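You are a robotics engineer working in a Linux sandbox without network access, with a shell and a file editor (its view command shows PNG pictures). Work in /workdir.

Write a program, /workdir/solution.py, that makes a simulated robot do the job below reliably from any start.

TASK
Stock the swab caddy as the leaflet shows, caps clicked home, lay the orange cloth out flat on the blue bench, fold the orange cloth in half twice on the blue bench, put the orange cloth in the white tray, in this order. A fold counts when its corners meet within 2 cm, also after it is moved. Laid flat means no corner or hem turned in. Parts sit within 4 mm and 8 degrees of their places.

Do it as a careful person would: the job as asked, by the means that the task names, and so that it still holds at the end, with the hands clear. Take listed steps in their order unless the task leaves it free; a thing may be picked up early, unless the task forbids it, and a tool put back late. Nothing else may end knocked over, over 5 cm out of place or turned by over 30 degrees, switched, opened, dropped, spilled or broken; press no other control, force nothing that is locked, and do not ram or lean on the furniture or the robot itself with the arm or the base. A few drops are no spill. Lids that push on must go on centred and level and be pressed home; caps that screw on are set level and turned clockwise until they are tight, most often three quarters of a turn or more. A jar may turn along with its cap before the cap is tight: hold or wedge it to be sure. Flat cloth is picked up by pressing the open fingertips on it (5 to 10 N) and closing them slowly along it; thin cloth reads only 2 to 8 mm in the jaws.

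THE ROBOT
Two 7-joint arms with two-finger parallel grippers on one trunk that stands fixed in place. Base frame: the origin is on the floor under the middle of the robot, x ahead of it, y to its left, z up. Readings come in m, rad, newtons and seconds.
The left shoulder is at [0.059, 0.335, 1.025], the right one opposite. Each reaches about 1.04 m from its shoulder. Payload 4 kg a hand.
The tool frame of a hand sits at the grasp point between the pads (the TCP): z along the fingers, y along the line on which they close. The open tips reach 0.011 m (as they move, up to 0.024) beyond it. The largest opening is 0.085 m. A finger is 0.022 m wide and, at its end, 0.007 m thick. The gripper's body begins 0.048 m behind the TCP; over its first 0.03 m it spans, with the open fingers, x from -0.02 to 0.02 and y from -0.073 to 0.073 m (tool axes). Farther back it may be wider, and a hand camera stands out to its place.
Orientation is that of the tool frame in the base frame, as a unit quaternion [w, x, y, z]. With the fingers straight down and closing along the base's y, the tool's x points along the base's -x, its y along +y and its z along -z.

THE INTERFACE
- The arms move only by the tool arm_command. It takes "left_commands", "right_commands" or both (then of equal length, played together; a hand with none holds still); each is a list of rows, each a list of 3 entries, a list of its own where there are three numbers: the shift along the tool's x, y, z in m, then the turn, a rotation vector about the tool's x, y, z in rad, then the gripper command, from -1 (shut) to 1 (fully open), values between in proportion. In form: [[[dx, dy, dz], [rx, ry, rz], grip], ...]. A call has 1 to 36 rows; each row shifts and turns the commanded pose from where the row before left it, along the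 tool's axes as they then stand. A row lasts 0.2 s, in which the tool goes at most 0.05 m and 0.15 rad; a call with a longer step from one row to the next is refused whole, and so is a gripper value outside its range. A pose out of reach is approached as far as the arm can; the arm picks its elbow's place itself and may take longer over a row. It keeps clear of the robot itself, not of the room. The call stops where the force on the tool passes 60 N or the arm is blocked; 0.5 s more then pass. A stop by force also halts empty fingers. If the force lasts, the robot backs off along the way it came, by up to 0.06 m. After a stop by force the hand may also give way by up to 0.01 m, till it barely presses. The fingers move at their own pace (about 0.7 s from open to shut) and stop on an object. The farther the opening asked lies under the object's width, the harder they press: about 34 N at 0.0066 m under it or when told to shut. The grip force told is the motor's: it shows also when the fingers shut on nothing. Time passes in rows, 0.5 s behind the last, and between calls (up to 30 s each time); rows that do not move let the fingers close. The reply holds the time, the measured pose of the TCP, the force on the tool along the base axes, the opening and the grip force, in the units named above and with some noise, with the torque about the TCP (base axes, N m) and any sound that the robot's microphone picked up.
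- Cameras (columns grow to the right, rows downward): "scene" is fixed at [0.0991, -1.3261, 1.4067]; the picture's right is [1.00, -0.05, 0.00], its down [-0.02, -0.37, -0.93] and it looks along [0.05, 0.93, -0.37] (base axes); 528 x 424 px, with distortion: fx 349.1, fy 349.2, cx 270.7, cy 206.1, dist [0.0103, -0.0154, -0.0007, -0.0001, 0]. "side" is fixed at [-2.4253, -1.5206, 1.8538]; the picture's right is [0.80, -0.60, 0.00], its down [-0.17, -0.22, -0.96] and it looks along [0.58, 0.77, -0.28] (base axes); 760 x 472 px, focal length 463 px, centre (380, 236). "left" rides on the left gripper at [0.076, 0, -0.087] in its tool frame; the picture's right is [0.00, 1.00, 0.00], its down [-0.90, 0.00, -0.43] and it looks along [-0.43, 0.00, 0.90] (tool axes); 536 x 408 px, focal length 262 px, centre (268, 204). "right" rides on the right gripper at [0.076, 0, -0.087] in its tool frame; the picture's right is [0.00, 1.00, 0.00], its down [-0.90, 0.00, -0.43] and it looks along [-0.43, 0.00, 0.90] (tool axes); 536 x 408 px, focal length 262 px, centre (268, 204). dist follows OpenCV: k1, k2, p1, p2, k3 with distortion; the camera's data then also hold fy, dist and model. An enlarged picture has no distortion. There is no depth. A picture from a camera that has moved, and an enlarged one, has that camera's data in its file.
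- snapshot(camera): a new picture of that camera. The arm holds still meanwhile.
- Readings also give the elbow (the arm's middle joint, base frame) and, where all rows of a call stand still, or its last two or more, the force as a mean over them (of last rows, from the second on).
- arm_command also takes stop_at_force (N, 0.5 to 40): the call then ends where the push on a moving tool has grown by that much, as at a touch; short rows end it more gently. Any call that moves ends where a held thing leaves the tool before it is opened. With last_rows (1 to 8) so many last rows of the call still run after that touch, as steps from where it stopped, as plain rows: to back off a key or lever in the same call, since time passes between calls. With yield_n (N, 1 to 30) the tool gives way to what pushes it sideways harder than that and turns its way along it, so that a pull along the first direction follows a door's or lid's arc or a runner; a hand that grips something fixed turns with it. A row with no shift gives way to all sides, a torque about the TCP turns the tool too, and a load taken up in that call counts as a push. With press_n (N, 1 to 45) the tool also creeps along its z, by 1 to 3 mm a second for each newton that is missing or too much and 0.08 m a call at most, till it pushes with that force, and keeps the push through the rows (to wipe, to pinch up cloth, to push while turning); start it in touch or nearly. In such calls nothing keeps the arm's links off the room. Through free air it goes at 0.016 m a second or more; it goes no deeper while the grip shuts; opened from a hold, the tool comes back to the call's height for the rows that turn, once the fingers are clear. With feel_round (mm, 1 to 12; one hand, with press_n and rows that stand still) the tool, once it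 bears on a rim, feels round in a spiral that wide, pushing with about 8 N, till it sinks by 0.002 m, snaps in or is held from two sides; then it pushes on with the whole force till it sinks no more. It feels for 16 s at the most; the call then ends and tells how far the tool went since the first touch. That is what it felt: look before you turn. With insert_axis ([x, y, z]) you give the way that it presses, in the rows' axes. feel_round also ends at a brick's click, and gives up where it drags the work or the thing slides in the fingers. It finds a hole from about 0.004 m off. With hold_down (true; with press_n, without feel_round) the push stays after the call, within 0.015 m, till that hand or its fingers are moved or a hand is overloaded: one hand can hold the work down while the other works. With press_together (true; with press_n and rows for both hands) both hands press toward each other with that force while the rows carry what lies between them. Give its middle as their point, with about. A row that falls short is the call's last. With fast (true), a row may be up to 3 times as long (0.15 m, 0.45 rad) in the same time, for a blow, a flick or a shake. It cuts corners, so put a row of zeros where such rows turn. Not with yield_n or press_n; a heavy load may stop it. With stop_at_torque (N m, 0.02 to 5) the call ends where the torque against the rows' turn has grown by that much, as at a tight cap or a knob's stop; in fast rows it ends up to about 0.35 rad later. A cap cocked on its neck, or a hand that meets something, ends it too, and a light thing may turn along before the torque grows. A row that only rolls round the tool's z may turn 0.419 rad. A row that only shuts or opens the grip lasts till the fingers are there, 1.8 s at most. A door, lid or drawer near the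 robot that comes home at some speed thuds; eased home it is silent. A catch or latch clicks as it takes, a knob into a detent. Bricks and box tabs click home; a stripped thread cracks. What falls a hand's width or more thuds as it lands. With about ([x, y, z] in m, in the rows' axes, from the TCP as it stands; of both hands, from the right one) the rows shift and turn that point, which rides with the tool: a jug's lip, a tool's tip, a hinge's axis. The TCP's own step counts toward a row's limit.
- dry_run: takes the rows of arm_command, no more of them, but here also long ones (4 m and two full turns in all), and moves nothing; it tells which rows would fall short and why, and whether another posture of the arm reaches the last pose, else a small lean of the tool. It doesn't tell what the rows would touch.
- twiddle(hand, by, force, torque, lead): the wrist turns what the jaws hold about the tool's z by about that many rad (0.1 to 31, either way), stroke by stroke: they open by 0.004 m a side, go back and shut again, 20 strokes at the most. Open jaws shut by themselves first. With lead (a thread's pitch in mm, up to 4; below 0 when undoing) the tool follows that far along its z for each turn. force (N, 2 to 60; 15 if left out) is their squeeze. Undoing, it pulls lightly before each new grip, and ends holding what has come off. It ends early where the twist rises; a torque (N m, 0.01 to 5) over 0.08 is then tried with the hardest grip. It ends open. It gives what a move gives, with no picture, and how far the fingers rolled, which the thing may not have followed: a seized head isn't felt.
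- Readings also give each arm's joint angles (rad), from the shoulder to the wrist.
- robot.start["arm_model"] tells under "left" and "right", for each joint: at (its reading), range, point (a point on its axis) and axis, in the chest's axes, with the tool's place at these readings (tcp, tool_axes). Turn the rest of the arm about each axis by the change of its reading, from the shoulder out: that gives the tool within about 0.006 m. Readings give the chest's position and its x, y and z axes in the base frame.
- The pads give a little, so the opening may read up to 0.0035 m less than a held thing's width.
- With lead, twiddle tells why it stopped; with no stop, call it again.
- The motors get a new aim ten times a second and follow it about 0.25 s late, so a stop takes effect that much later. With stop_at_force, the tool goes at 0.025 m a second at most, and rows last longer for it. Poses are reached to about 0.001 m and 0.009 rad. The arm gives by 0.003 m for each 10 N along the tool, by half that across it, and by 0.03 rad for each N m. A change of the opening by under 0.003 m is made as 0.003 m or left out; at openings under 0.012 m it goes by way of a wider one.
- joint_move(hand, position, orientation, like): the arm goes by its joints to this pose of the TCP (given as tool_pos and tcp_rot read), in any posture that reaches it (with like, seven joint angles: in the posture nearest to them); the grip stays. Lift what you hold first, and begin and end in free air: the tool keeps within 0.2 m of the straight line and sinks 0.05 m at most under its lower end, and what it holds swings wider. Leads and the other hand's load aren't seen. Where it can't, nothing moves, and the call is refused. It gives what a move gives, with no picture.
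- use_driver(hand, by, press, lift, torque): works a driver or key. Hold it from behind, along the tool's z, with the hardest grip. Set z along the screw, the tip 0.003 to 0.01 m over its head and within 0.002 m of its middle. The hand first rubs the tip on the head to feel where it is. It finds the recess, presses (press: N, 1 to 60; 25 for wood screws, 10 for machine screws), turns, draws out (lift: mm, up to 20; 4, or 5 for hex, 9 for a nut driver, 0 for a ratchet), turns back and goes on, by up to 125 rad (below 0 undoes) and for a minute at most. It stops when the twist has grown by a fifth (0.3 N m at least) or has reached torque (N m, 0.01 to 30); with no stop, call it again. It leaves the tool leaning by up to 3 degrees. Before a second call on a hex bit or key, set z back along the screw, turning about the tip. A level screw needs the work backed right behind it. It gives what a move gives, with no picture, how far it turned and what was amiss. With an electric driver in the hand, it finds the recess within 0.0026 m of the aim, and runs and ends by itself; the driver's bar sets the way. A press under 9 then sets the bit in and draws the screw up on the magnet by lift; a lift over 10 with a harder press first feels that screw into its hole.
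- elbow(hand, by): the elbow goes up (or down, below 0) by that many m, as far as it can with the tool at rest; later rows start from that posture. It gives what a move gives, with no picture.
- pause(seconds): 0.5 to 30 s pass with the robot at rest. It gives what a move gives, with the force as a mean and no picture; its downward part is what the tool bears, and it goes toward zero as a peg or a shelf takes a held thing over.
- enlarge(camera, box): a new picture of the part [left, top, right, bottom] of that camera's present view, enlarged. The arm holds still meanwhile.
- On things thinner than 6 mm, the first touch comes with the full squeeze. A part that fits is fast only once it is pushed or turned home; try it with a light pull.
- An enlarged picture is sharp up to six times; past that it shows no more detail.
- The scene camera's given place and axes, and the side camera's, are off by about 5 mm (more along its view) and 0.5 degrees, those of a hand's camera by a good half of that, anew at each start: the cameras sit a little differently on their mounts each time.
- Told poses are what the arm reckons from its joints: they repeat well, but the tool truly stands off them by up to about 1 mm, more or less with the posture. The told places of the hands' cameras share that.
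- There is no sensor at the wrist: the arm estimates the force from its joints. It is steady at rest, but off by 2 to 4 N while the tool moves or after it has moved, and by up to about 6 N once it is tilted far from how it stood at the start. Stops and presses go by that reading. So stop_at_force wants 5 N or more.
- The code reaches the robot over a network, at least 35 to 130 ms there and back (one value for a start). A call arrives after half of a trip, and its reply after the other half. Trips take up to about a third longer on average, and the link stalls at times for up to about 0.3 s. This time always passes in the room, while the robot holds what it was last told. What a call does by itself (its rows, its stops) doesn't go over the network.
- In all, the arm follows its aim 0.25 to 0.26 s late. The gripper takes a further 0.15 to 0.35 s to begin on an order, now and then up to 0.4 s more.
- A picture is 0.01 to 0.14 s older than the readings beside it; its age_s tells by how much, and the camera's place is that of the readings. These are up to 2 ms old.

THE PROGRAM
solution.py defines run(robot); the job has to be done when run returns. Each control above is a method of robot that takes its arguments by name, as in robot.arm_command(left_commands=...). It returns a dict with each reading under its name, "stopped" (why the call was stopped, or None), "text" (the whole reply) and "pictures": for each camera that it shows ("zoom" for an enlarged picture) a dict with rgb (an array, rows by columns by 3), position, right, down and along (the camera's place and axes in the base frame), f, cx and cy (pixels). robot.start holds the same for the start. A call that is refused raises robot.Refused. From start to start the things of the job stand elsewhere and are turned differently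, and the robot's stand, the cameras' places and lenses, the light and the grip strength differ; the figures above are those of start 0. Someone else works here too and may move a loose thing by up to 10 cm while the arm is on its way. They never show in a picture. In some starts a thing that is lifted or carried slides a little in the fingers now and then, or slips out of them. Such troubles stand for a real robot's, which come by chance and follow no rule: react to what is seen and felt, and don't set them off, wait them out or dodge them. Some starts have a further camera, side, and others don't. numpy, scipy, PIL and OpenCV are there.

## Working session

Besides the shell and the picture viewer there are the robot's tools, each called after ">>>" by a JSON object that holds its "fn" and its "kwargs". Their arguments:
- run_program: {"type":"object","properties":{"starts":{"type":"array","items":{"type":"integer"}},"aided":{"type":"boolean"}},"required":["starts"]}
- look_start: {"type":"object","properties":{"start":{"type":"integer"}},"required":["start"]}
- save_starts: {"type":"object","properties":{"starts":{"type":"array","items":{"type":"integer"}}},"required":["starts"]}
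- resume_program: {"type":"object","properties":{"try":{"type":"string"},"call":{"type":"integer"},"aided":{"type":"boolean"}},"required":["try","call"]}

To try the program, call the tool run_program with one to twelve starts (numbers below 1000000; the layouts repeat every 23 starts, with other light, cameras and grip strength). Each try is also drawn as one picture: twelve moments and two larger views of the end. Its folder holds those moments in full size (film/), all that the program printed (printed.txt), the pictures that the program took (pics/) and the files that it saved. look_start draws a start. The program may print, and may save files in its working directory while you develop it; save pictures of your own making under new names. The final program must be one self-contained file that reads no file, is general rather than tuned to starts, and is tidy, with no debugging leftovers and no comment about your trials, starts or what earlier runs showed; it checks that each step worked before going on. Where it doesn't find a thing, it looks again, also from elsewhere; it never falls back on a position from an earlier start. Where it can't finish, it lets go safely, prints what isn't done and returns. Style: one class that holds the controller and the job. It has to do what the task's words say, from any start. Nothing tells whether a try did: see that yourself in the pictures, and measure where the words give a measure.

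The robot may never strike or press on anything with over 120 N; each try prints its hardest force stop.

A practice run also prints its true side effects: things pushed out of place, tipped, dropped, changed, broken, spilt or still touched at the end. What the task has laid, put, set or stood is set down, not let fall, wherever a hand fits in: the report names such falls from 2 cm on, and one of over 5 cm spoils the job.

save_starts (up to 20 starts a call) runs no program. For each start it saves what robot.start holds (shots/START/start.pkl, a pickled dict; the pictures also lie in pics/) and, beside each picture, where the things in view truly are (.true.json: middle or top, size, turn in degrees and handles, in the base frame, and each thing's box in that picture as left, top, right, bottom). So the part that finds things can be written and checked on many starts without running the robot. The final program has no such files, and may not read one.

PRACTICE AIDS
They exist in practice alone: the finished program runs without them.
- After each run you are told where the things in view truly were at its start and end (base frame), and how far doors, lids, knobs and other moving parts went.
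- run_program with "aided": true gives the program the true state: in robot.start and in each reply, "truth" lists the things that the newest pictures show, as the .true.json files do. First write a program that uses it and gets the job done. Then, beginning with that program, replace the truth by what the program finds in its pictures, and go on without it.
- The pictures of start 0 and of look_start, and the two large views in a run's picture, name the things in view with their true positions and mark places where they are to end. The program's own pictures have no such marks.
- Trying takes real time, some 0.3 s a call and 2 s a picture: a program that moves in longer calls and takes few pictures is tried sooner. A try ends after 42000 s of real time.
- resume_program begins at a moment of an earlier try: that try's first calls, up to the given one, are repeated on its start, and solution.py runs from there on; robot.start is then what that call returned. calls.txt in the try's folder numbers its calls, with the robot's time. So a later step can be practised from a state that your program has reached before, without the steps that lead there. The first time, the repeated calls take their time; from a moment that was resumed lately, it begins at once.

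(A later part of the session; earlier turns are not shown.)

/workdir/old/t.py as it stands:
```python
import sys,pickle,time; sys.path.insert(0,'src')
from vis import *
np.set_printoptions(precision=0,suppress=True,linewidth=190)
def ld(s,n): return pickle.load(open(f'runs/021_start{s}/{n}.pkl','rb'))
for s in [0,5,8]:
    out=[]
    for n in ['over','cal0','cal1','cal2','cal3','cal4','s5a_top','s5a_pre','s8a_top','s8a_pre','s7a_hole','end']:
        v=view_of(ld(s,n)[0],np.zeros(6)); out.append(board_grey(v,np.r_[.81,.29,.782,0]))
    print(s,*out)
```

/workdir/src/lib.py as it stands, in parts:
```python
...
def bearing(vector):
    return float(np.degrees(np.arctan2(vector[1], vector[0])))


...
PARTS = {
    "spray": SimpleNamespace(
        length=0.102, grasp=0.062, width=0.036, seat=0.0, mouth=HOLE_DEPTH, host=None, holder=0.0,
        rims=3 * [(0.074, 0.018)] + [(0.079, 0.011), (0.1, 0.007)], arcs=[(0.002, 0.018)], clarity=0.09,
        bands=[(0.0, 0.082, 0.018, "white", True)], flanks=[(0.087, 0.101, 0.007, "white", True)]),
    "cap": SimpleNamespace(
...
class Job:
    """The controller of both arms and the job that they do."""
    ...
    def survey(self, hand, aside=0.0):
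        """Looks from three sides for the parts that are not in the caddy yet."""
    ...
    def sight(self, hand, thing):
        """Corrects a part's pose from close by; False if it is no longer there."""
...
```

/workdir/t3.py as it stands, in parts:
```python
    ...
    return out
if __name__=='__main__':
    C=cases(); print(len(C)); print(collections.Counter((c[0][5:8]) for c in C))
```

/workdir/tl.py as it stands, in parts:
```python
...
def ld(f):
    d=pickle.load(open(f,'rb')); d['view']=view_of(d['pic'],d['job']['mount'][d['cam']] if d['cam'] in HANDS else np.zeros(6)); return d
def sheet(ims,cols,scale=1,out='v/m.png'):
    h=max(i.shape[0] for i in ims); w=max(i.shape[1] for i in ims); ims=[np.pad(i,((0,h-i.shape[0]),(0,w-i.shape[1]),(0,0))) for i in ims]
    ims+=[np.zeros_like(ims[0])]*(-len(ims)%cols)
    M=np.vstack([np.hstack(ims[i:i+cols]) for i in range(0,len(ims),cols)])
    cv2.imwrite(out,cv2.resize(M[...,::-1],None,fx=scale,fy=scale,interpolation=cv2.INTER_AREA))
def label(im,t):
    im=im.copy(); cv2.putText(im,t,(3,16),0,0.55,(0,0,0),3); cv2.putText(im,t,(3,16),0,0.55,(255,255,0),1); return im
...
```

```bash
cd /workdir && cat src/2_caddy.py
```

```text
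# ---------------------------------------------------------------- the caddy and its parts

# The caddy in its own frame: x to its back, y to its left, origin in the middle of its top.
CADDY_HALF = (0.038, 0.098)
CADDY_HEIGHT = 0.034
HOLE_DEPTH = 0.028
HOLES = {
    "spray": (0.0, 0.068, 0.0192),
    "left tube": (0.014, 0.016, 0.0096),
    "right tube": (0.014, -0.030, 0.0096),
    "torch": (0.014, -0.076, 0.011),
    "vial": (-0.021, -0.007, 0.011),
    "brush": (-0.022, -0.053, 0.0073),
}
BOARD_MIDDLE = (-0.1, 0.0)
BOARD_HALF = (0.15, 0.125)
BOARD_THICKNESS = 0.008

# Each part along its axis, from its foot up. grasp and width: where it is held and how wide it is there;
# seat and mouth: the heights over the hole's floor at which its foot ends and enters; host: the part it caps;
# holder: the height of the fixture it stands in; rims and arcs: (height, radius) of the circles that show
# whole and half from above; clarity: the least that its rims stand out;
# bands: (from, to, radius, colour, whether its upper end shows that colour); flanks: bands that show once it lies.
PARTS = {
    "spray": SimpleNamespace(
        length=0.102, grasp=0.062, width=0.036, seat=0.0, mouth=HOLE_DEPTH, host=None, holder=0.0,
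        rims=3 * [(0.074, 0.018)] + [(0.079, 0.011), (0.1, 0.007)], arcs=[(0.002, 0.018)], clarity=0.09,
        bands=[(0.0, 0.082, 0.018, "white", True)], flanks=[(0.087, 0.101, 0.007, "white", True)]),
    "cap": SimpleNamespace(
        length=0.029, grasp=0.020, width=0.027, seat=0.078, mouth=0.102, host="spray", holder=0.0,
        rims=[(0.0285, 0.0134)], arcs=[(0.0, 0.0134)], clarity=0.3,
        bands=[(0.0, 0.029, 0.0134, "blue", True)], flanks=[]),
    "brush": SimpleNamespace(
        length=0.101, grasp=0.062, width=0.013, seat=0.0, mouth=HOLE_DEPTH, host=None, holder=0.0,
        rims=[], arcs=[], clarity=0.0,
        bands=[(0.0, 0.070, 0.0065, "green", False), (0.082, 0.101, 0.006, "white", True)], flanks=[]),
    "swab": SimpleNamespace(
        length=0.076, grasp=0.068, width=0.018, seat=0.019, mouth=0.075, host="tube", holder=0.05,
        rims=[(0.076, 0.0089)], arcs=[(0.056, 0.009)], clarity=0.3,
        bands=[(0.056, 0.076, 0.009, "red", True)], flanks=[(0.003, 0.05, 0.0012, "pale", False)]),
    "vial": SimpleNamespace(
        length=0.056, grasp=0.050, width=0.023, seat=0.0, mouth=HOLE_DEPTH, host=None, holder=0.0,
        rims=[(0.0555, 0.0114)], arcs=[(0.045, 0.0114), (0.001, 0.010)], clarity=0.23,
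        bands=[(0.0, 0.044, 0.010, "purple", False), (0.045, 0.056, 0.0114, "white", True)], flanks=[]),
    "torch": SimpleNamespace(
        length=0.085, grasp=0.074, width=0.027, seat=0.0, mouth=HOLE_DEPTH, host=None, holder=0.0,
        rims=[(0.084, 0.0134), (0.085, 0.0112)], arcs=[(0.001, 0.010)], clarity=0.3,
        bands=[(0.0, 0.084, 0.011, "black", False), (0.085, 0.085, 0.011, "white", True)],
        flanks=[(0.068, 0.084, 0.0134, "black", False)]),
    "tube": SimpleNamespace(
        length=0.075, grasp=0.063, width=0.017, seat=0.0, mouth=HOLE_DEPTH, host=None, holder=0.02,
        rims=[(0.075, 0.0085), (0.075, 0.0066)], arcs=[(0.068, 0.0087), (0.052, 0.0087)], clarity=0.21,
        bands=[(0.052, 0.068, 0.0087, "white", False)], flanks=[(0.001, 0.048, 0.008, "pale", False)]),
}
LEAFLET = [("tube", "left tube"), ("tube", "right tube"), ("swab", "left tube"), ("swab", "right tube"),
           ("spray", "spray"), ("cap", "spray"), ("torch", "torch"), ("vial", "vial"), ("brush", "brush")]


def from_caddy(caddy, points):
    """Points of the caddy's top in the base frame; caddy is its x, y, z and yaw in degrees."""
    c, s = heading(caddy[3])
    return at_height(np.asarray(points, float)[..., :2] @ [[c, s], [-s, c]] + caddy[:2], caddy[2])


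def to_caddy(caddy, points):
    c, s = heading(caddy[3])
    return (points[..., :2] - caddy[:2]) @ [[c, -s], [s, c]]


def on_ground(caddy, points):
    """These points set down on the caddy, on its board or on the bench."""
    local = to_caddy(caddy, points)
    off_caddy, off_board = (np.abs(local) > CADDY_HALF).any(-1), (np.abs(local - BOARD_MIDDLE) > BOARD_HALF).any(-1)
    return at_height(points, caddy[2] - CADDY_HEIGHT * off_caddy - BOARD_THICKNESS * off_board)


def yellow_mask(rgb):
    r, g, b = np.moveaxis(rgb.astype(np.float32) + 1, -1, 0)
    return (np.minimum(r, g) - b > 0.25 * np.maximum(r, g)) & (g > 0.76 * r) & (r > 0.8 * g) & (g > 90)


def caddy_edges():
    """Points on the edges of the caddy's top, and the way out of the yellow at each."""
    points, normals = [], []
    for axis in (0, 1):
        along = np.eye(2)[1 - axis]
        for normal in (np.eye(2)[axis], -np.eye(2)[axis]):
            for t in np.arange(0.012 - CADDY_HALF[1 - axis], CADDY_HALF[1 - axis] - 0.01, 0.004):
                points.append(normal * CADDY_HALF[axis] + along * t)
                normals.append(normal)
            for t in (-0.004, 0.0, 0.004):
                points.append(HOLES["brush"][:2] + normal * HOLES["brush"][2] + along * t)
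                normals.append(-normal)
    ring = heading(np.arange(0, 360, 15))
    for name, (x, y, radius) in HOLES.items():
        if name != "brush":
            points.extend([x, y] + radius * ring)
            normals.extend(-ring)
    return np.array(points), np.array(normals)


def rough_caddy(view, heights):
    """The caddy's pose from the yellow patch that has its shape at one of these heights, or None."""
    mask = yellow_mask(view.rgb)
    labels, count = ndimage.label(cv2.morphologyEx(np.uint8(mask), cv2.MORPH_CLOSE, np.ones((5, 5))))
    points, normals = caddy_edges()
    shifts = at_height(grid(*[np.arange(-0.014, 0.0141, 0.002)] * 2)[:, None], 0.0)
    best_score, best = 0.3, None
    for label in np.flatnonzero(np.bincount(labels.ravel())[1:] > 500) + 1:
        rows, columns = np.nonzero(labels == label)
        bright = mask * view.rgb[..., :2].sum(-1, dtype=np.float32)
        top = cv2.GaussianBlur(ramp(bright / np.percentile(bright[rows, columns] + 1, 70), 0.7, 0.95), (0, 0), 1.0)
        for z in heights:
            middle, (a, b), angle = cv2.minAreaRect(np.float32(on_plane(view, np.c_[columns, rows] + 0.5, z)[:, :2]))
            if abs(max(a, b) - 2 * CADDY_HALF[1]) > 0.02 or abs(min(a, b) - 2 * CADDY_HALF[0]) > 0.04:
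                continue
            for yaw in angle + 90 * (a > b) + grid([0, 180], np.arange(-4, 5, 2)).sum(1):
                pose = np.r_[middle, z, (yaw + 180) % 360 - 180]
                inner, outer = (sample(view, top, from_caddy(pose, points + k * normals) + shifts)
                                for k in (-0.0025, 0.0025))
                scores = np.nan_to_num(inner - outer).mean(1)
                if scores.max() > best_score:
                    best_score, best = scores.max(), pose + np.r_[shifts[scores.argmax(), 0], 0]
    return best


def seen_caddy_edges(view, caddy, span):
    """Where the caddy's edges show in the picture: their indices and pixels."""
    points, normals = caddy_edges()
    steps = np.linspace(-span, span, 25)
    lines = from_caddy(caddy, points[:, None] + steps[:, None] * normals[:, None])
    colours = sample(view, view.rgb, lines)
    inner = sample(view, np.float32(yellow_mask(view.rgb)), lines[:, 0]) > 0.9
    change = length(colours - colours[:, :3].mean(1, keepdims=True))
    slope = ndimage.gaussian_filter1d(np.nan_to_num(change), 1.5, axis=1, order=1, mode="nearest")
    slope *= np.exp(-0.5 * (steps / span) ** 2)
    weight = np.maximum(slope - 0.7 * slope.max(1, keepdims=True), 0) + 1e-9
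    offset = weight @ steps / weight.sum(1)
    good = inner & np.isfinite(change).all(1) & (np.nan_to_num(change).max(1) > 25) & (np.abs(offset) < 0.8 * span)
    return np.flatnonzero(good), project(view, from_caddy(caddy, points + offset[:, None] * normals))[good]


def fit_caddy(pictures, caddy, mount, fit_mount=False, fit_height=False):
    """The caddy's pose and the camera's mount that fit the pictures best, and the share of edges that agree."""
    points, normals = caddy_edges()
    state = np.r_[caddy, mount]
    free = np.r_[True, True, fit_height, True, [fit_mount] * 6]
    scale = np.r_[0.003, 0.003, 0.003, 1.0, [0.003] * 3, [0.005] * 3]
    tolerance = 0.0005 * np.sqrt(len(points))

    def residuals(values):
        state[free] = values * scale[free]
        misses = [0.4 * state[4:] / scale[4:]]
        for picture, (index, pixels) in zip(pictures, found):
            local = to_caddy(state, on_plane(view_of(picture, state[4:]), pixels, state[2]))
            misses.append(((local - points[index]) * normals[index]).sum(1) / tolerance)
        return np.concatenate(misses)

    for span in (0.007, 0.005, 0.003, 0.002):
        found = [seen_caddy_edges(view_of(picture, state[4:]), state[:4], span) for picture in pictures]
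        fit = least_squares(residuals, state[free] / scale[free], loss="soft_l1", f_scale=0.0005 / tolerance)
        misses = residuals(fit.x)[6:] * tolerance
    return state[:4], state[4:], np.sum(np.abs(misses) < 0.001) / (len(points) * len(pictures))


def board_grey(view, caddy):
    """The colour of the grey board in front of the caddy."""
    spots = from_caddy(caddy, grid(np.arange(-0.23, -0.06, 0.005), np.arange(-0.1, 0.1, 0.005)))
    return np.nanmedian(sample(view, view.rgb, spots - CADDY_HEIGHT * UP), 0)


def colour_maps(view, grey):
    """How well each pixel fits each colour name, given the colour that the board has in the picture."""
    r, g, b = np.moveaxis(cv2.GaussianBlur(np.float32(view.rgb), (0, 0), 0.7) / np.float32(grey) + 0.02, -1, 0)
    top, warm = np.maximum(np.maximum(r, g), b), np.minimum(r, g)
    lit = ramp(top, 0.2, 0.35)
    least = np.minimum(r, b)
    around = cv2.medianBlur(np.uint8(np.clip(120 * least, 90, 255)), 101) / 120
    return {
        "white": ramp(warm + 1.5 * np.clip(warm - b, -0.05, 0.2), 1.15, 1.4) * ramp(b / r, 0.62, 0.72),
        "pale": ramp(least / around, 1.05, 1.15),
        "black": ramp(top, 0.7, 0.5),
        "red": ramp((r - g) / r, 0.2, 0.4) * ramp((g - b) / r, 0.2, 0.1) * ramp((r - b) / r, 0.1, 0.3) * lit,
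        "blue": ramp((b - r) / b, 0.48, 0.62) * ramp((b - g) / b, 0.15, 0.28) * lit,
        "purple": ramp((np.minimum(r, b) - g) / top, 0.05, 0.15) * ramp(b / r, 0.9, 1.1) * lit,
        "green": ramp((g - np.maximum(r, b)) / g, 0.1, 0.25) * lit,
    }


def colour_scores(views, kind, feet, axes, lying):
    """How well the pictures show this part's colours inside its outline and not outside, for each trial pose."""
    def mean(colour, points):
        return np.nan_to_num(sample(view, view.maps[colour], np.array(points))).mean(0)

    total, weights = 0.0, 0.0
    for view in views:
        sight = unit(view.position - feet - PARTS[kind].grasp * axes)
        across = unit(np.cross(axes, sight + 1e-4))
        facing, upward = np.cross(across, axes), np.cross(sight, across)
        cosine = (axes * sight).sum(-1)
        for low, high, radius, colour, shows in PARTS[kind].bands + lying * PARTS[kind].flanks:
            side_area = 2 * radius * (high - low) * length(np.cross(axes, sight))
            end_area = np.pi * radius ** 2 * np.maximum(cosine, 0) * shows
            side = mean(colour, [feet + t * axes + radius * (c * across + s * facing)
                                 for t in low + (high - low) * np.array([0.1, 0.5, 0.9])
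                                 for c, s in heading([45, 90, 135])])
            end = mean(colour, [feet + high * axes + 0.8 * radius * (c * across + s * facing)
                                for c, s in heading(np.arange(0, 360, 45))]) if shows else 0.0
            outside = mean(colour, [feet + t * axes + radius * (c * across - s * np.sign(cosine)[:, None] * facing)
                                    + 0.003 * (c * across + s * upward)
                                    for t, first in ((high, 0), (low, 180))
                                    for c, s in heading(first + np.arange(0, 181, 45))])
            area = side_area + end_area + 1e-9
            total = total + np.sqrt(area) * ((side * side_area + end * end_area) / area - outside)
            weights = weights + np.sqrt(area)
    return total / weights


def find_part(views, kind, spots, lying):
    """The pose, upright or lying on one of these spots, in which this kind of part fits the pictures best."""
    part = PARTS[kind]
    bands = part.bands[:1] if lying else part.bands
    middle = lying * (bands[0][0] + bands[0][1]) / 2
    spots = spots + lying * part.width / 2 * UP
    presence = sum(np.nan_to_num(sample(view, view.maps[colour], spots + (not lying) * (low + high) / 2 * UP))
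                   for view in views for low, high, _, colour, _ in bands)
    spots = spots[np.argsort(-presence, kind="stable")[:300 if lying else 1500]]
    for spacing in (15, 2):
        axes = at_height(heading(np.arange(0, 360, spacing)), 0.0) if lying else UP[None]
        feet, axes = (spots[:, None] - middle * axes).reshape(-1, 3), np.tile(axes, (len(spots), 1))
        scores = colour_scores(views, kind, feet, axes, lying)
        spots = spots[np.argsort(-scores.reshape(len(spots), -1).max(1))[:16]]
    ticks = np.arange(-2, 3)
    dx, dy, turn = (t.ravel() for t in np.meshgrid(ticks, ticks, ticks if lying else [0]))
    for step in (0.002, 0.001):
        keep = np.argsort(-scores)[:8]
        centres = (feet[keep] + middle * axes[keep])[:, None] + step * np.c_[dx, dy, 0 * dx]
        axes = unit(axes[keep][:, None] + (30 * step * turn)[:, None] * np.cross(UP, axes[keep])[:, None])
        feet, axes = (centres - middle * axes).reshape(-1, 3), axes.reshape(-1, 3)
        scores = colour_scores(views, kind, feet, axes, lying)
    best = scores > scores.max() - 0.01
    best &= (length(feet - feet[scores.argmax()]) < 0.01) & (axes @ axes[scores.argmax()] > 0.95)
    return SimpleNamespace(kind=kind, foot=feet[best].mean(0), axis=unit(axes[best].mean(0)), lying=lying,
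                           score=scores.max())


def body_points(kind, foot, axis, start=0.0, margin=0.0):
    """Points on the cylinder that encloses a part, from a height on its axis to its top."""
    across = unit(np.cross(axis, [0.6, 0.8, 0.001]))
    ring = (PARTS[kind].width / 2 + margin) * heading(np.arange(0, 360, 30)) @ [across, np.cross(axis, across)]
    return np.concatenate([foot + t * axis + ring for t in np.linspace(start - margin, PARTS[kind].length + margin, 6)])


def blank_out(view, kind, foot, axis):
    """Clears a part that has been identified from the picture's colour maps."""
    start = PARTS[kind].bands[0][0] * axis[2]
    outline = cv2.convexHull(np.int32(project(view, body_points(kind, foot, axis, start, 0.003))))
    for image in view.maps.values():
        cv2.fillConvexPoly(image, outline, 0)


def circle_contrast(view, circles, feet, axes, angles):
    """How clearly these circles of a nearly upright part stand out in the picture, for each trial pose."""
    image = np.log(cv2.GaussianBlur(np.float32(view.rgb), (0, 0), 0.8) + 20)
    ring = at_height(heading(angles), 0.0)
    ring = ring - (axes @ ring.T)[..., None] * UP
    score = 0.0
    for height, radius in circles:
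        centres = (feet + height * axes)[:, None]
        inner, outer = (sample(view, image, centres + (radius + k) * ring) for k in (-0.0004, 0.0004))
        contrast = length(np.nan_to_num(inner - outer))
        score = score + (contrast / (contrast + 0.06)).mean(1) / len(circles)
    return score


def find_rim(view, kind, foot, span):
    """An upright part's foot near this one, from the circles at its top; None if they do not show."""
    usual = None
    for reach, step in ((span, 0.0007), (0.0007, 0.00015)):
        feet = foot + at_height(grid(*[np.arange(-reach, reach + 1e-6, step)] * 2), 0.0)
        scores = circle_contrast(view, PARTS[kind].rims, feet, UP[None], np.arange(0, 360, 10))
        foot, usual = feet[scores.argmax()], usual or np.median(scores)
    return foot if scores.max() - usual > PARTS[kind].clarity else None


def find_held(view, kind, foot, forward):
    """The foot and axis of a part that hangs in the fingers, which let it shift and tip along forward."""
    part = PARTS[kind]
    seen = find_rim(view, kind, foot, 0.008)
    if seen is None:
        return foot, UP
    top = seen + part.length * UP
    tips = np.radians(np.arange(-15, 15.1, 0.25))
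    axes = np.outer(np.sin(tips), forward) + np.outer(np.cos(tips), UP)
    scores = circle_contrast(view, part.arcs, top - part.length * axes, axes, bearing(forward) + np.arange(-50, 51, 5))
    axis = axes[np.argmax(scores - 0.7 * np.abs(tips))]
    return top - part.length * axis, axis
```

```bash
cd /workdir && for r in 069_start0 069_start8; do echo == $r; grep -E "NOTE|TRUE|^ {0,2}[<>] (stock_part|make_room|move_aside|draw_clear|take|insert|is_home|carry)|^    [<>] (make_room|move_aside|draw_clear|take|insert|is_home)|Unfin|HEARD|STOP" runs/$r/log.txt | grep -v stop_at_force | sed -E 's/ +/ /g; s/\{kind=([a-z]+) foot=(\[[^]]*\]).*lying=(True|False).*/\1 \2 \3/' | cut -c1-130 | tail -62 | awk '/> stock_part/{printf "\n"} {printf "%s |",$0}'; echo; done
```

```text
== 069_start0
 NOTE found torch [0.6309 0.2348 0.7612] -100 0.6726 | > take left torch [0.6217 0.1924 0.7612] True | < take False | < stock_part False |
 > stock_part left torch torch | TRUE lying inspection torch (0.63, 0.235, 0.76) 169 87 | TRUE lying die brush (0.69, 0.186, 0.754) -89 90 | NOTE found brush [0.6904 0.1853 0.7542] 1 0.9684 | NOTE found torch [0.6308 0.2348 0.7612] -100 0.6757 | > take left torch [0.6216 0.192 0.7612] True | < take False | < stock_part False |
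 > stock_part left torch torch | TRUE lying inspection torch (0.63, 0.235, 0.76) 169 87 | TRUE lying die brush (0.69, 0.186, 0.754) -89 90 | NOTE found brush [0.6907 0.1851 0.7542] 0 0.9775 | NOTE found torch [0.6308 0.2331 0.7612] 80 0.6677 | > take left torch [0.6209 0.1924 0.7612] True | < take False | < stock_part False |
 > stock_part left torch torch | TRUE lying inspection torch (0.63, 0.235, 0.76) 169 87 | TRUE lying die brush (0.69, 0.186, 0.754) -89 90 | NOTE found brush [0.6904 0.1853 0.7542] 0 0.9877 | NOTE found torch [0.631 0.234 0.7612] 80 0.6847 | > take left torch [0.6216 0.1916 0.7612] True | < take False | < stock_part False |
 > stock_part left torch torch | TRUE lying inspection torch (0.63, 0.235, 0.76) 169 87 | TRUE lying die brush (0.69, 0.186, 0.754) -89 90 | NOTE found brush [0.6904 0.1856 0.7542] 0 0.9729 | NOTE found torch [0.6308 0.2345 0.7612] -100 0.6731 | > take left torch [0.6215 0.1922 0.7612] True | < take False | < stock_part False |
 > stock_part left torch torch | TRUE lying inspection torch (0.63, 0.235, 0.76) 169 87 | TRUE lying die brush (0.69, 0.186, 0.754) -89 90 | NOTE found brush [0.6904 0.1855 0.7542] 0 0.9837 | NOTE found torch [0.6308 0.2348 0.7612] -100 0.6767 | > take left torch [0.6217 0.1916 0.7612] True | < take False | < stock_part False |
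 > stock_part left torch torch | TRUE lying inspection torch (0.63, 0.235, 0.76) 169 87 | TRUE lying die brush (0.69, 0.186, 0.754) -89 90 | NOTE found brush [0.6906 0.1855 0.7542] 0 0.9859 | NOTE found torch [0.631 0.2343 0.7612] -101 0.6844 | > take left torch [0.6219 0.1918 0.7612] True | < take False | < stock_part False |
 > stock_part left torch torch | TRUE lying inspection torch (0.63, 0.235, 0.76) 169 87 | TRUE lying die brush (0.69, 0.186, 0.754) -89 90 | NOTE found brush [0.6906 0.1856 0.7542] 0 0.9727 | NOTE found torch [0.6309 0.2348 0.7612] -100 0.6649 | > take left torch [0.6198 0.1925 0.7612] True | < take False | < stock_part False | raise Unfinished(f"the {kind} is not home in the caddy") |<run_path>.Unfinished: the torch is not home in the caddy |
== 069_start8
 > take left swab [0.599 0.2563 0.7474] False | < take True | > insert left swab [0.5995 0.2555 0.7474] False | #115 t156.4 l [0.8217, 0.3058, 0.8516] F[-2.3, 0.5, 17.4] op 0.0181 HEARD snap | < insert True | > is_home left swab left tube | < is_home True | < stock_part True |
 > stock_part left swab right tube | > take left swab [0.6041 0.2006 0.7474] False | < take True | > insert left swab [0.6057 0.2004 0.7474] False | #147 t193.6 l [0.8225, 0.2582, 0.8504] F[-3.4, 2.0, 29.9] op 0.0181 HEARD snap | < insert True | > is_home left swab right tube | < is_home True | < stock_part True |
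 > stock_part left spray spray | > take left spray [0.6844 0.3723 0.7474] False | < take True | > insert left spray [0.6841 0.3736 0.7474] False | NOTE dropped spray | < insert False | > is_home left spray spray | < is_home False | < stock_part False |
 > stock_part left spray spray | TRUE lying die brush (0.689, 0.188, 0.754) -90 90 | NOTE found brush [0.6892 0.1876 0.7539] 0 0.9024 | > take left spray [0.7472 0.3641 0.7474] False | < take True | > insert left spray [0.7485 0.3647 0.7474] False | < insert True | > is_home left spray spray | < is_home True | < stock_part True |
 > stock_part left cap spray | > take left cap [0.6852 0.3104 0.7474] False | < take True | > insert left cap [0.6851 0.3102 0.7474] False | #225 t285.1 l [0.8067, 0.3578, 0.8616] F[-4.9, 0.1, 20.7] op 0.0267 HEARD snap | < insert True | > is_home left cap spray | < is_home True | < stock_part True |
 > stock_part left torch torch | > take left torch [0.6854 0.2479 0.7474] False | < take True | > insert left torch [0.6856 0.2478 0.7474] False | NOTE dropped torch | < insert False | > is_home left torch torch | < is_home False | < stock_part False |
 > stock_part left torch torch | TRUE lying die brush (0.689, 0.188, 0.754) -90 90 | NOTE found brush [0.6893 0.1882 0.7539] 0 0.9862 | TRUE lying die brush (0.689, 0.188, 0.754) -90 90 | NOTE found brush [0.6887 0.1884 0.7539] 1 0.9716 | TRUE lying die brush (0.689, 0.188, 0.754) -90 90 | raise Unfinished(f"the {kind} was not found") |<run_path>.Unfinished: the torch was not found |
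```

```bash
cd /workdir && grep -n "> take left {kind=torch" runs/069_start0/log.txt | head -3; n=$(grep -n "> take left {kind=torch" runs/069_start0/log.txt | head -1 | cut -d: -f1); sed -n "$((n-3)),$((n+32))p" runs/069_start0/log.txt | sed -E 's/ +/ /g' | cut -c1-190; grep -E "NOTE dropped|TRUE lying insp|HEARD|> (move_aside|draw_clear)" runs/069_start0/log.txt | sed -E 's/ +/ /g' | cut -c1-120 | head -14; ls runs/069_start0/*.pkl | tail -4;  ls runs/069_start8/*.pkl | tail -10
```

```text
801:    > take left {kind=torch foot=[0.6221 0.1921 0.7612] axis=[0.1909 0.9816 0.    ] lying=True score=0.6702} [78.9974 -1.9085 -9.8162]
848:    > take left {kind=torch foot=[0.6217 0.1924 0.7612] axis=[0.2007 0.9797 0.    ] lying=True score=0.6726} [78.4238 -2.0067 -9.7966]
895:    > take left {kind=torch foot=[0.6216 0.192  0.7612] axis=[0.2137 0.9769 0.    ] lying=True score=0.6757} [77.6632 -2.1366 -9.7691]
 < locate {kind=torch foot=[0.6221 0.1921 0.7612] axis=[0.1909 0.9816 0. ] lying=True score=0.6702}
 > plan_transfer left {kind=torch foot=[0.6221 0.1921 0.7612] axis=[0.1909 0.9816 0. ] lying=True score=0.6702} [0.8253 0.2123 0.7537] <(28, 4)>
 < plan_transfer ([78.9974 -1.9085 -9.8162], [ 1.7677 79.9619 2.4678])
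 > take left {kind=torch foot=[0.6221 0.1921 0.7612] axis=[0.1909 0.9816 0. ] lying=True score=0.6702} [78.9974 -1.9085 -9.8162]
 #357 t494.5 l [0.6368, 0.2682, 0.8993] F[-0.4, 0.9, 1.1] op 0.0393 
 #358 t495.3 l [0.6366, 0.266, 0.8991] F[-0.3, 1.4, 1.3] op 0.0393 
 #359 t499.7 l [0.6362, 0.2672, 0.8051] F[-0.5, 1.0, 0.0] op 0.0393 stop_at_force=6 
 > sight left {kind=torch foot=[0.6221 0.1921 0.7612] axis=[0.1909 0.9816 0. ] lying=True score=0.6702}
 #361 pic 0361_sight
 = find_part (torch, True) {kind=torch foot=[0.6818 0.2408 0.7612] axis=[-0.8979 -0.4401 0. ] lying=True score=0.6618}
 < sight True
 < take False
 > let_go left torch
 #362 t501.9 l [0.6361, 0.2673, 0.8051] F[-0.5, 1.0, 0.1] op 0.0393 
 #363 t504.1 l [0.6364, 0.267, 0.9184] F[-0.8, 1.2, 1.0] op 0.0393 
 < let_go None
 < stock_part False
 > stock_part left torch torch
 > locate left torch
 > survey left 0
 #364 t507.2 l [0.6006, 0.2854, 1.0554] F[1.0, 1.1, -1.2] op 0.0848 
 #366 pic 0366_survey
 #367 t509.9 l [0.6026, 0.166, 1.0299] F[-0.6, 2.7, 1.0] op 0.0848 
 #369 pic 0369_survey
 #370 t513.3 l [0.6031, 0.4036, 1.0303] F[0.3, 0.0, -0.5] op 0.0848 
 #372 pic 0372_survey
 > track_caddy <view> left
 = fit_caddy () ([0.8089 0.2881 0.7817 1.7385], [ 0.0008 -0.0002 -0.0013 0.0039 0.0004 0.0012], 0.8065)
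 < track_caddy True
 = find_part (brush, False) {kind=brush foot=[0.647 0.1858 0.7477] axis=[0. 0. 1.] lying=False score=0.2811}
 = find_part (brush, True) {kind=brush foot=[0.64 0.1853 0.7542] axis=[1. 0.0045 0. ] lying=True score=0.9675}
 = find_part (vial, False) {kind=vial foot=[0.7235 0.4768 0.7397] axis=[0. 0. 1.] lying=False score=0.6463}
 = find_part (vial, True) {kind=vial foot=[0.7155 0.4488 0.7512] axis=[0.3028 0.9531 0. ] lying=True score=0.2722}
 = find_part (torch, False) {kind=torch foot=[0.632 0.2441 0.7477] axis=[0. 0. 1.] lying=False score=0.2925}
 = find_part (torch, True) {kind=torch foot=[0.6383 0.2766 0.7612] axis=[-0.1753 -0.9845 0. ] lying=True score=0.6726}
 < survey None
 #105 t157.7 l [0.6464, 0.2686, 0.9211] F[0.3, 0.6, 1.0] op 0.0000 STOP stopped in row 7 (left hand): the held thing lef
 NOTE dropped swab
 > move_aside left {kind=cap foot=[0.6847 0.3108 0.7477] axis=[0. 0. 1.] lying=False score=0.8561} [75. 9.0587 33.8074]
 TRUE lying inspection torch (0.623, 0.216, 0.76) 165 87
 > move_aside left {kind=cap foot=[0.6851 0.3106 0.7477] axis=[0. 0. 1.] lying=False score=0.8559} [90. 0. 20.]
 TRUE lying inspection torch (0.623, 0.216, 0.76) 165 87
 #189 t276.6 l [0.808, 0.3054, 0.8426] F[-1.5, 1.2, 20.7] op 0.0172 HEARD snap
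 #219 t314.7 l [0.8214, 0.2587, 0.8515] F[-3.2, 1.6, 20.0] op 0.0179 HEARD snap
 #262 t368.6 l [0.7397, 0.3561, 0.8977] F[-0.8, 0.1, 1.6] op 0.0324 HEARD thud
 NOTE dropped cap
 TRUE lying inspection torch (0.623, 0.213, 0.76) 167 87
 > move_aside left {kind=vial foot=[0.7325 0.3276 0.7477] axis=[0. 0. 1.] lying=False score=0.5537} [ 0. 20. 0.]
 TRUE lying inspection torch (0.623, 0.213, 0.76) 167 87
 #330 t454.5 l [0.8032, 0.3556, 0.8624] F[-2.8, 0.7, 19.9] op 0.0268 HEARD snap
runs/069_start0/0502_survey.pkl
runs/069_start0/0505_survey.pkl
runs/069_start0/0508_sight.pkl
runs/069_start0/0513_sight.pkl
runs/069_start8/0252_is_home.pkl
runs/069_start8/0255_survey.pkl
runs/069_start8/0258_survey.pkl
runs/069_start8/0261_survey.pkl
runs/069_start8/0264_survey.pkl
runs/069_start8/0267_survey.pkl
runs/069_start8/0270_survey.pkl
runs/069_start8/0273_survey.pkl
runs/069_start8/0276_survey.pkl
runs/069_start8/0279_survey.pkl
```

```bash
cd /workdir && python3 - <<'EOF'
import sys; sys.argv=['x']
from tl import *
fs=['runs/069_start0/0505_survey.pkl','runs/069_start0/0508_sight.pkl','runs/069_start0/0513_sight.pkl','runs/069_start8/0255_survey.pkl','runs/069_start8/0258_survey.pkl','runs/069_start8/0261_survey.pkl']
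sheet([label(ld(f)['view'].rgb,f[9:]) for f in fs],3,0.85)
for f in (fs[1],fs[3]):
    print([(t['name'],t['centre'],t.get('tilt'),t.get('yaw')) for t in ld(f)['truth'] if 'torch' in t['name']])
EOF
grep -E "find_part \(torch" runs/069_start8/log.txt | tail -7 | cut -c1-150; grep -B8 -A3 "TRUE lying insp" runs/069_start0/log.txt | head -5 | cut -c1-100; grep -n -A22 "> move_aside left {kind=cap" runs/069_start0/log.txt | head -60 | grep -E "#|take|sight" | sed -E 's/ +/ /g' | cut -c1-140 | head -24
```

```text
[('inspection torch', [0.63, 0.235, 0.76], 87, 169.0)]
[('inspection torch', [0.782, 0.219, 0.824], 0, -90.0)]
      = find_part (torch, False) {kind=torch foot=[0.8303 0.2131 0.7534] axis=[0. 0. 1.] lying=False score=0.09512}
        = find_part (torch, False) {kind=torch foot=[0.6018 0.3235 0.7474] axis=[0. 0. 1.] lying=False score=0.2462}
        = find_part (torch, True) {kind=torch foot=[0.6081 0.2945 0.7609] axis=[-0.0773  0.997   0.    ] lying=True score=0.3666}
        = find_part (torch, False) {kind=torch foot=[ 0.7457 -0.0351  0.7394] axis=[0. 0. 1.] lying=False score=0.3209}
        = find_part (torch, True) {kind=torch foot=[0.8483 0.1829 0.7949] axis=[-0.8591  0.5118  0.    ] lying=True score=0.4128}
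        = find_part (torch, False) {kind=torch foot=[0.6002 0.3719 0.7474] axis=[0. 0. 1.] lying=False score=0.3298}
        = find_part (torch, True) {kind=torch foot=[0.6003 0.399  0.7609] axis=[ 0.0413 -0.9991  0.    ] lying=True score=0.3901}
        = find_part (swab, True) {kind=swab foot=[0.624  0.2633 0.7567] axis=[0.9563 0.2924 0.    ] 
        = find_part (swab, False) {kind=swab foot=[0.6821 0.2581 0.7477] axis=[0. 0. 1.] lying=False
        = find_part (swab, True) {kind=swab foot=[0.624  0.2633 0.7567] axis=[0.9563 0.2924 0.    ] 
        = find_part (vial, False) {kind=vial foot=[0.7336 0.3291 0.7477] axis=[0. 0. 1.] lying=False
        = find_part (vial, True) {kind=vial foot=[0.7203 0.2975 0.7592] axis=[0.3699 0.9291 0.    ] 
270- #125 t182.3 l [0.5905, 0.2902, 1.1097] F[0.6, 2.0, -0.1] op 0.0852 
271- #127 pic 0127_move_aside
272- > take left {kind=cap foot=[0.6847 0.3108 0.7477] axis=[0. 0. 1.] lying=False score=0.8561} [75. 9.0587 33.8074]
273- #128 t187.0 l [0.6821, 0.3048, 0.8998] F[-0.6, 1.2, 0.9] op 0.0393 
274- > sight left {kind=cap foot=[0.6847 0.3108 0.7477] axis=[0. 0. 1.] lying=False score=0.8561}
275- #130 pic 0130_sight
277- < sight True
278- #131 t189.1 l [0.6834, 0.3046, 0.9002] F[-1.2, 0.9, 0.8] op 0.0393 
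279- #132 t193.2 l [0.6837, 0.3045, 0.8172] F[-1.8, 0.7, 0.2] op 0.0393 stop_at_force=6 
280- > sight left {kind=cap foot=[0.685 0.3111 0.7477] axis=[0. 0. 1.] lying=False score=0.8561}
281- #134 pic 0134_sight
283- < sight True
284- #135 t195.3 l [0.6826, 0.3044, 0.8176] F[-1.7, 1.1, 0.0] op 0.0393 
285- #136 t197.8 l [0.683, 0.3027, 0.7874] F[-2.4, 2.0, 1.3] op 0.0393 stop_at_force=6 STOP stopped in row 9 (left hand): the force on the t
286- < take False
288- #137 t198.9 l [0.6827, 0.3052, 0.7881] F[-2.1, 1.1, 1.2] op 0.0393 
289- #138 t201.1 l [0.6827, 0.3037, 0.9183] F[-1.6, 1.7, 0.9] op 0.0393 
339- #151 t217.6 l [0.5897, 0.2895, 1.1097] F[0.0, 1.9, 0.7] op 0.0848 
340- #153 pic 0153_move_aside
341- > take left {kind=cap foot=[0.6851 0.3106 0.7477] axis=[0. 0. 1.] lying=False score=0.8559} [90. 0. 20.]
342- #154 t221.7 l [0.6859, 0.3068, 0.9003] F[-2.4, 1.6, 1.8] op 0.0393 
343- > sight left {kind=cap foot=[0.6851 0.3106 0.7477] axis=[0. 0. 1.] lying=False score=0.8559}
344- #156 pic 0156_sight
346- < sight True
```

View /workdir/v/m.png

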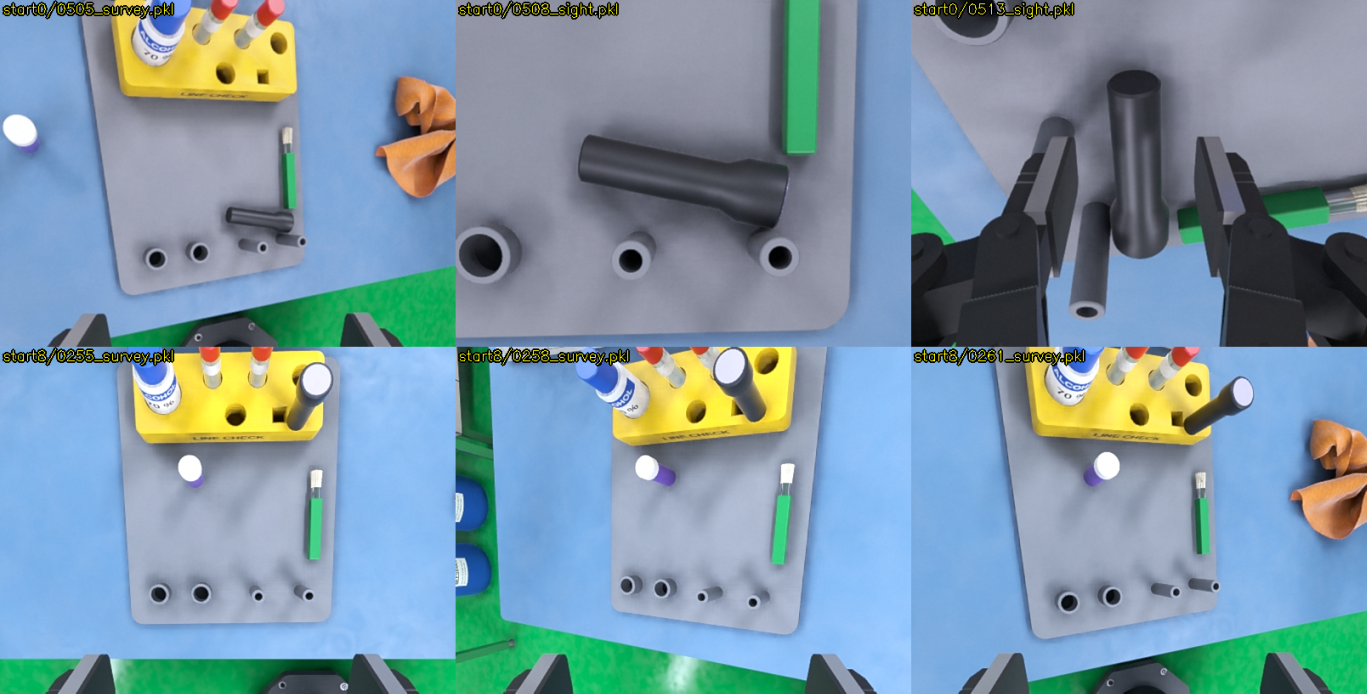

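```bash
cd /workdir && cat t.py; python3 - <<'EOF'
import sys; sys.argv=['x']
from tl import *
import collections
n=collections.Counter()
for f in sorted(glob.glob('runs/*/*_s[ui][rg]*.pkl')):
    if 'sight_' in f: continue
    d=pickle.load(open(f,'rb'))
    for t in d['truth'] or []:
        if 'torch' in t['name'] and t.get('tilt',0)>20: n[f.split('/')[1],f[-10:-4]]+=1
print(n)
EOF
```

```text
from tl import *
import re
class R: start={}
def surveys(d):
    L=open(d+'/log.txt').read()
    return [re.findall(r'pic (\d+_survey)',m) for m in re.findall(r'> survey left(?: 0)?\n(.*?)< survey',L,re.S)]
for d,i,kind in (('065_start18',-1,'swab'),('023_start17',-1,'tube'),('066_start0',1,'tube'),('066_start1',1,'swab'),('066_start4',1,'tube'),('066_start4',2,'tube'),('066_start6',2,'swab'),('066_start0',2,'tube')):
    S=surveys('runs/'+d)[i]; Ds=[ld(f'runs/{d}/{g}.pkl') for g in S]; job=Job(R); vars(job).update(Ds[-1]['job']); views=[D['view'] for D in Ds]
    it=iter(views); job.look=lambda *a:next(it); job.travel=lambda *a:0; job.track_caddy=lambda *a:0
    job.survey('left'); print(d,S[0],[(t['centre'],t['yaw']) for t in Ds[-1]['truth'] if t.get('tilt',0)>45 and 'brush' not in t['name']])
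    print('   ',[(th.kind,np.round(1000*(th.foot+PARTS[th.kind].length/2*th.axis)).astype(int).tolist(),th.lying and round(bearing(th.axis)),round(float(th.score),2)) for th in job.loose if th.kind==kind])
    ths=[t for t in job.loose if t.kind==kind and t.lying]
    if ths:
        job.move_aside=lambda h,o,a:print('    aside',o.kind,a); job.feel=lambda h,p,a:print('    draw',a); job.fingertips=lambda h:np.zeros(3); job.shift=lambda h,s,**k:print('    shift',s*1000) if not s[2] else 0; job.move=lambda *a:0; job.pose=lambda h:(np.zeros(3),0)
        t=time.time(); job.make_room('left',ths[0]); print('    %.1fs'%(time.time()-t))
for f in sorted(glob.glob('runs/066_start[0146]/*sight.pkl'))+sorted(glob.glob('runs/065_start3/*sight.pkl')):
    L=open(f[:-14]+'log.txt').read(); m=re.search(r'> sight left \{kind=(\w+) foot=\[(.*?)\] axis=\[(.*?)\] lying=True.*\n.*pic '+f[-14:-4],L)
    if not m: continue
    d=ld(f); job=Job(R); vars(job).update(d['job']); job.look=lambda *a:d['view']; th=SimpleNamespace(kind=m[1],foot=np.fromstring(m[2],sep=' '),axis=np.fromstring(m[3],sep=' '),lying=True)
    import lib; fp=lib.find_part; out=[]; lib.find_part=lambda *a:(out.append(fp(*a)),out[-1])[1]; job.sight('left',th); lib.find_part=fp
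    print(f[9:-10],m[1],round(out[0].score,2),end=' | ')
Counter({('069_start0', 'survey'): 39, ('069_start0', '_sight'): 38})
```

```bash
cd /workdir && cat > t8.py <<'EOF'
from tl import *
import re, lib
class R: start={}
def surveys(d):
    L=open(d+'/log.txt').read()
    return [re.findall(r'pic (\d+_survey)',m) for m in re.findall(r'> survey left(?: 0)?\n(.*?)< survey',L,re.S)]
def replay(d,S):
    Ds=[ld(f'{d}/{g}.pkl') for g in S]; job=Job(R); vars(job).update(Ds[-1]['job']); it=iter([D['view'] for D in Ds])
    job.look=lambda *a:next(it); job.travel=lambda *a:0; job.survey('left'); return job,Ds[-1]['truth']
def sights(d,kind):
    L=open(d+'/log.txt').read()
    for m in re.finditer(r'> sight left \{kind=(%s) foot=\[(.*?)\] axis=\[(.*?)\] lying=True.*\n.*pic (\S+)'%kind,L):
        D=ld(f'{d}/{m[4]}.pkl'); job=Job(R); vars(job).update(D['job']); job.look=lambda *a:D['view']
        th=SimpleNamespace(kind=m[1],foot=np.fromstring(m[2],sep=' '),axis=np.fromstring(m[3],sep=' '),lying=True)
        out=[]; fp=lib.find_part; lib.find_part=lambda *a:(out.append(fp(*a)),out[-1])[1]; job.sight('left',th); lib.find_part=fp
        yield m[4][:4],out[0]
show=lambda th:(np.round(1000*(th.foot+PARTS[th.kind].length/2*th.axis)[:2]).astype(int).tolist(),th.lying and round(bearing(th.axis)),round(float(th.score),2))
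if __name__=='__main__':
  d='runs/069_start0'
  for r in (0.0134,0.0168):
    PARTS['torch'].flanks=[(0.068,0.084,r,'black',False)]; print(r)
    for S in surveys(d)[1:7:2]: print([show(t) for t in replay(d,S)[0].loose if t.kind=='torch'],end=' ')
    print(); print([(n,show(t)) for n,t in list(sights(d,'torch'))[:8]])
EOF
python3 t8.py
```

```text
0.0134
[([685, 249], False, 0.56)] [([624, 213], 77, 0.7)] [([624, 212], -103, 0.77)] 
[('0339', ([623, 211], 77, 0.84)), ('0356', ([630, 234], 79, 0.84)), ('0361', ([644, 222], -154, 0.66)), ('0375', ([630, 234], 78, 0.83)), ('0380', ([627, 239], -42, 0.64)), ('0394', ([631, 234], 78, 0.83)), ('0399', ([638, 247], -71, 0.67)), ('0413', ([630, 234], 78, 0.84))]
0.0168
[([685, 249], False, 0.56)] [([624, 216], -105, 0.66)] [([624, 213], -104, 0.72)] 
[('0339', ([623, 214], -103, 0.86)), ('0356', ([631, 236], -102, 0.79)), ('0361', ([622, 233], -28, 0.63)), ('0375', ([631, 236], -102, 0.79)), ('0380', ([621, 236], -22, 0.61)), ('0394', ([632, 236], -102, 0.8)), ('0399', ([622, 238], -20, 0.62)), ('0413', ([631, 236], -101, 0.79))]
```

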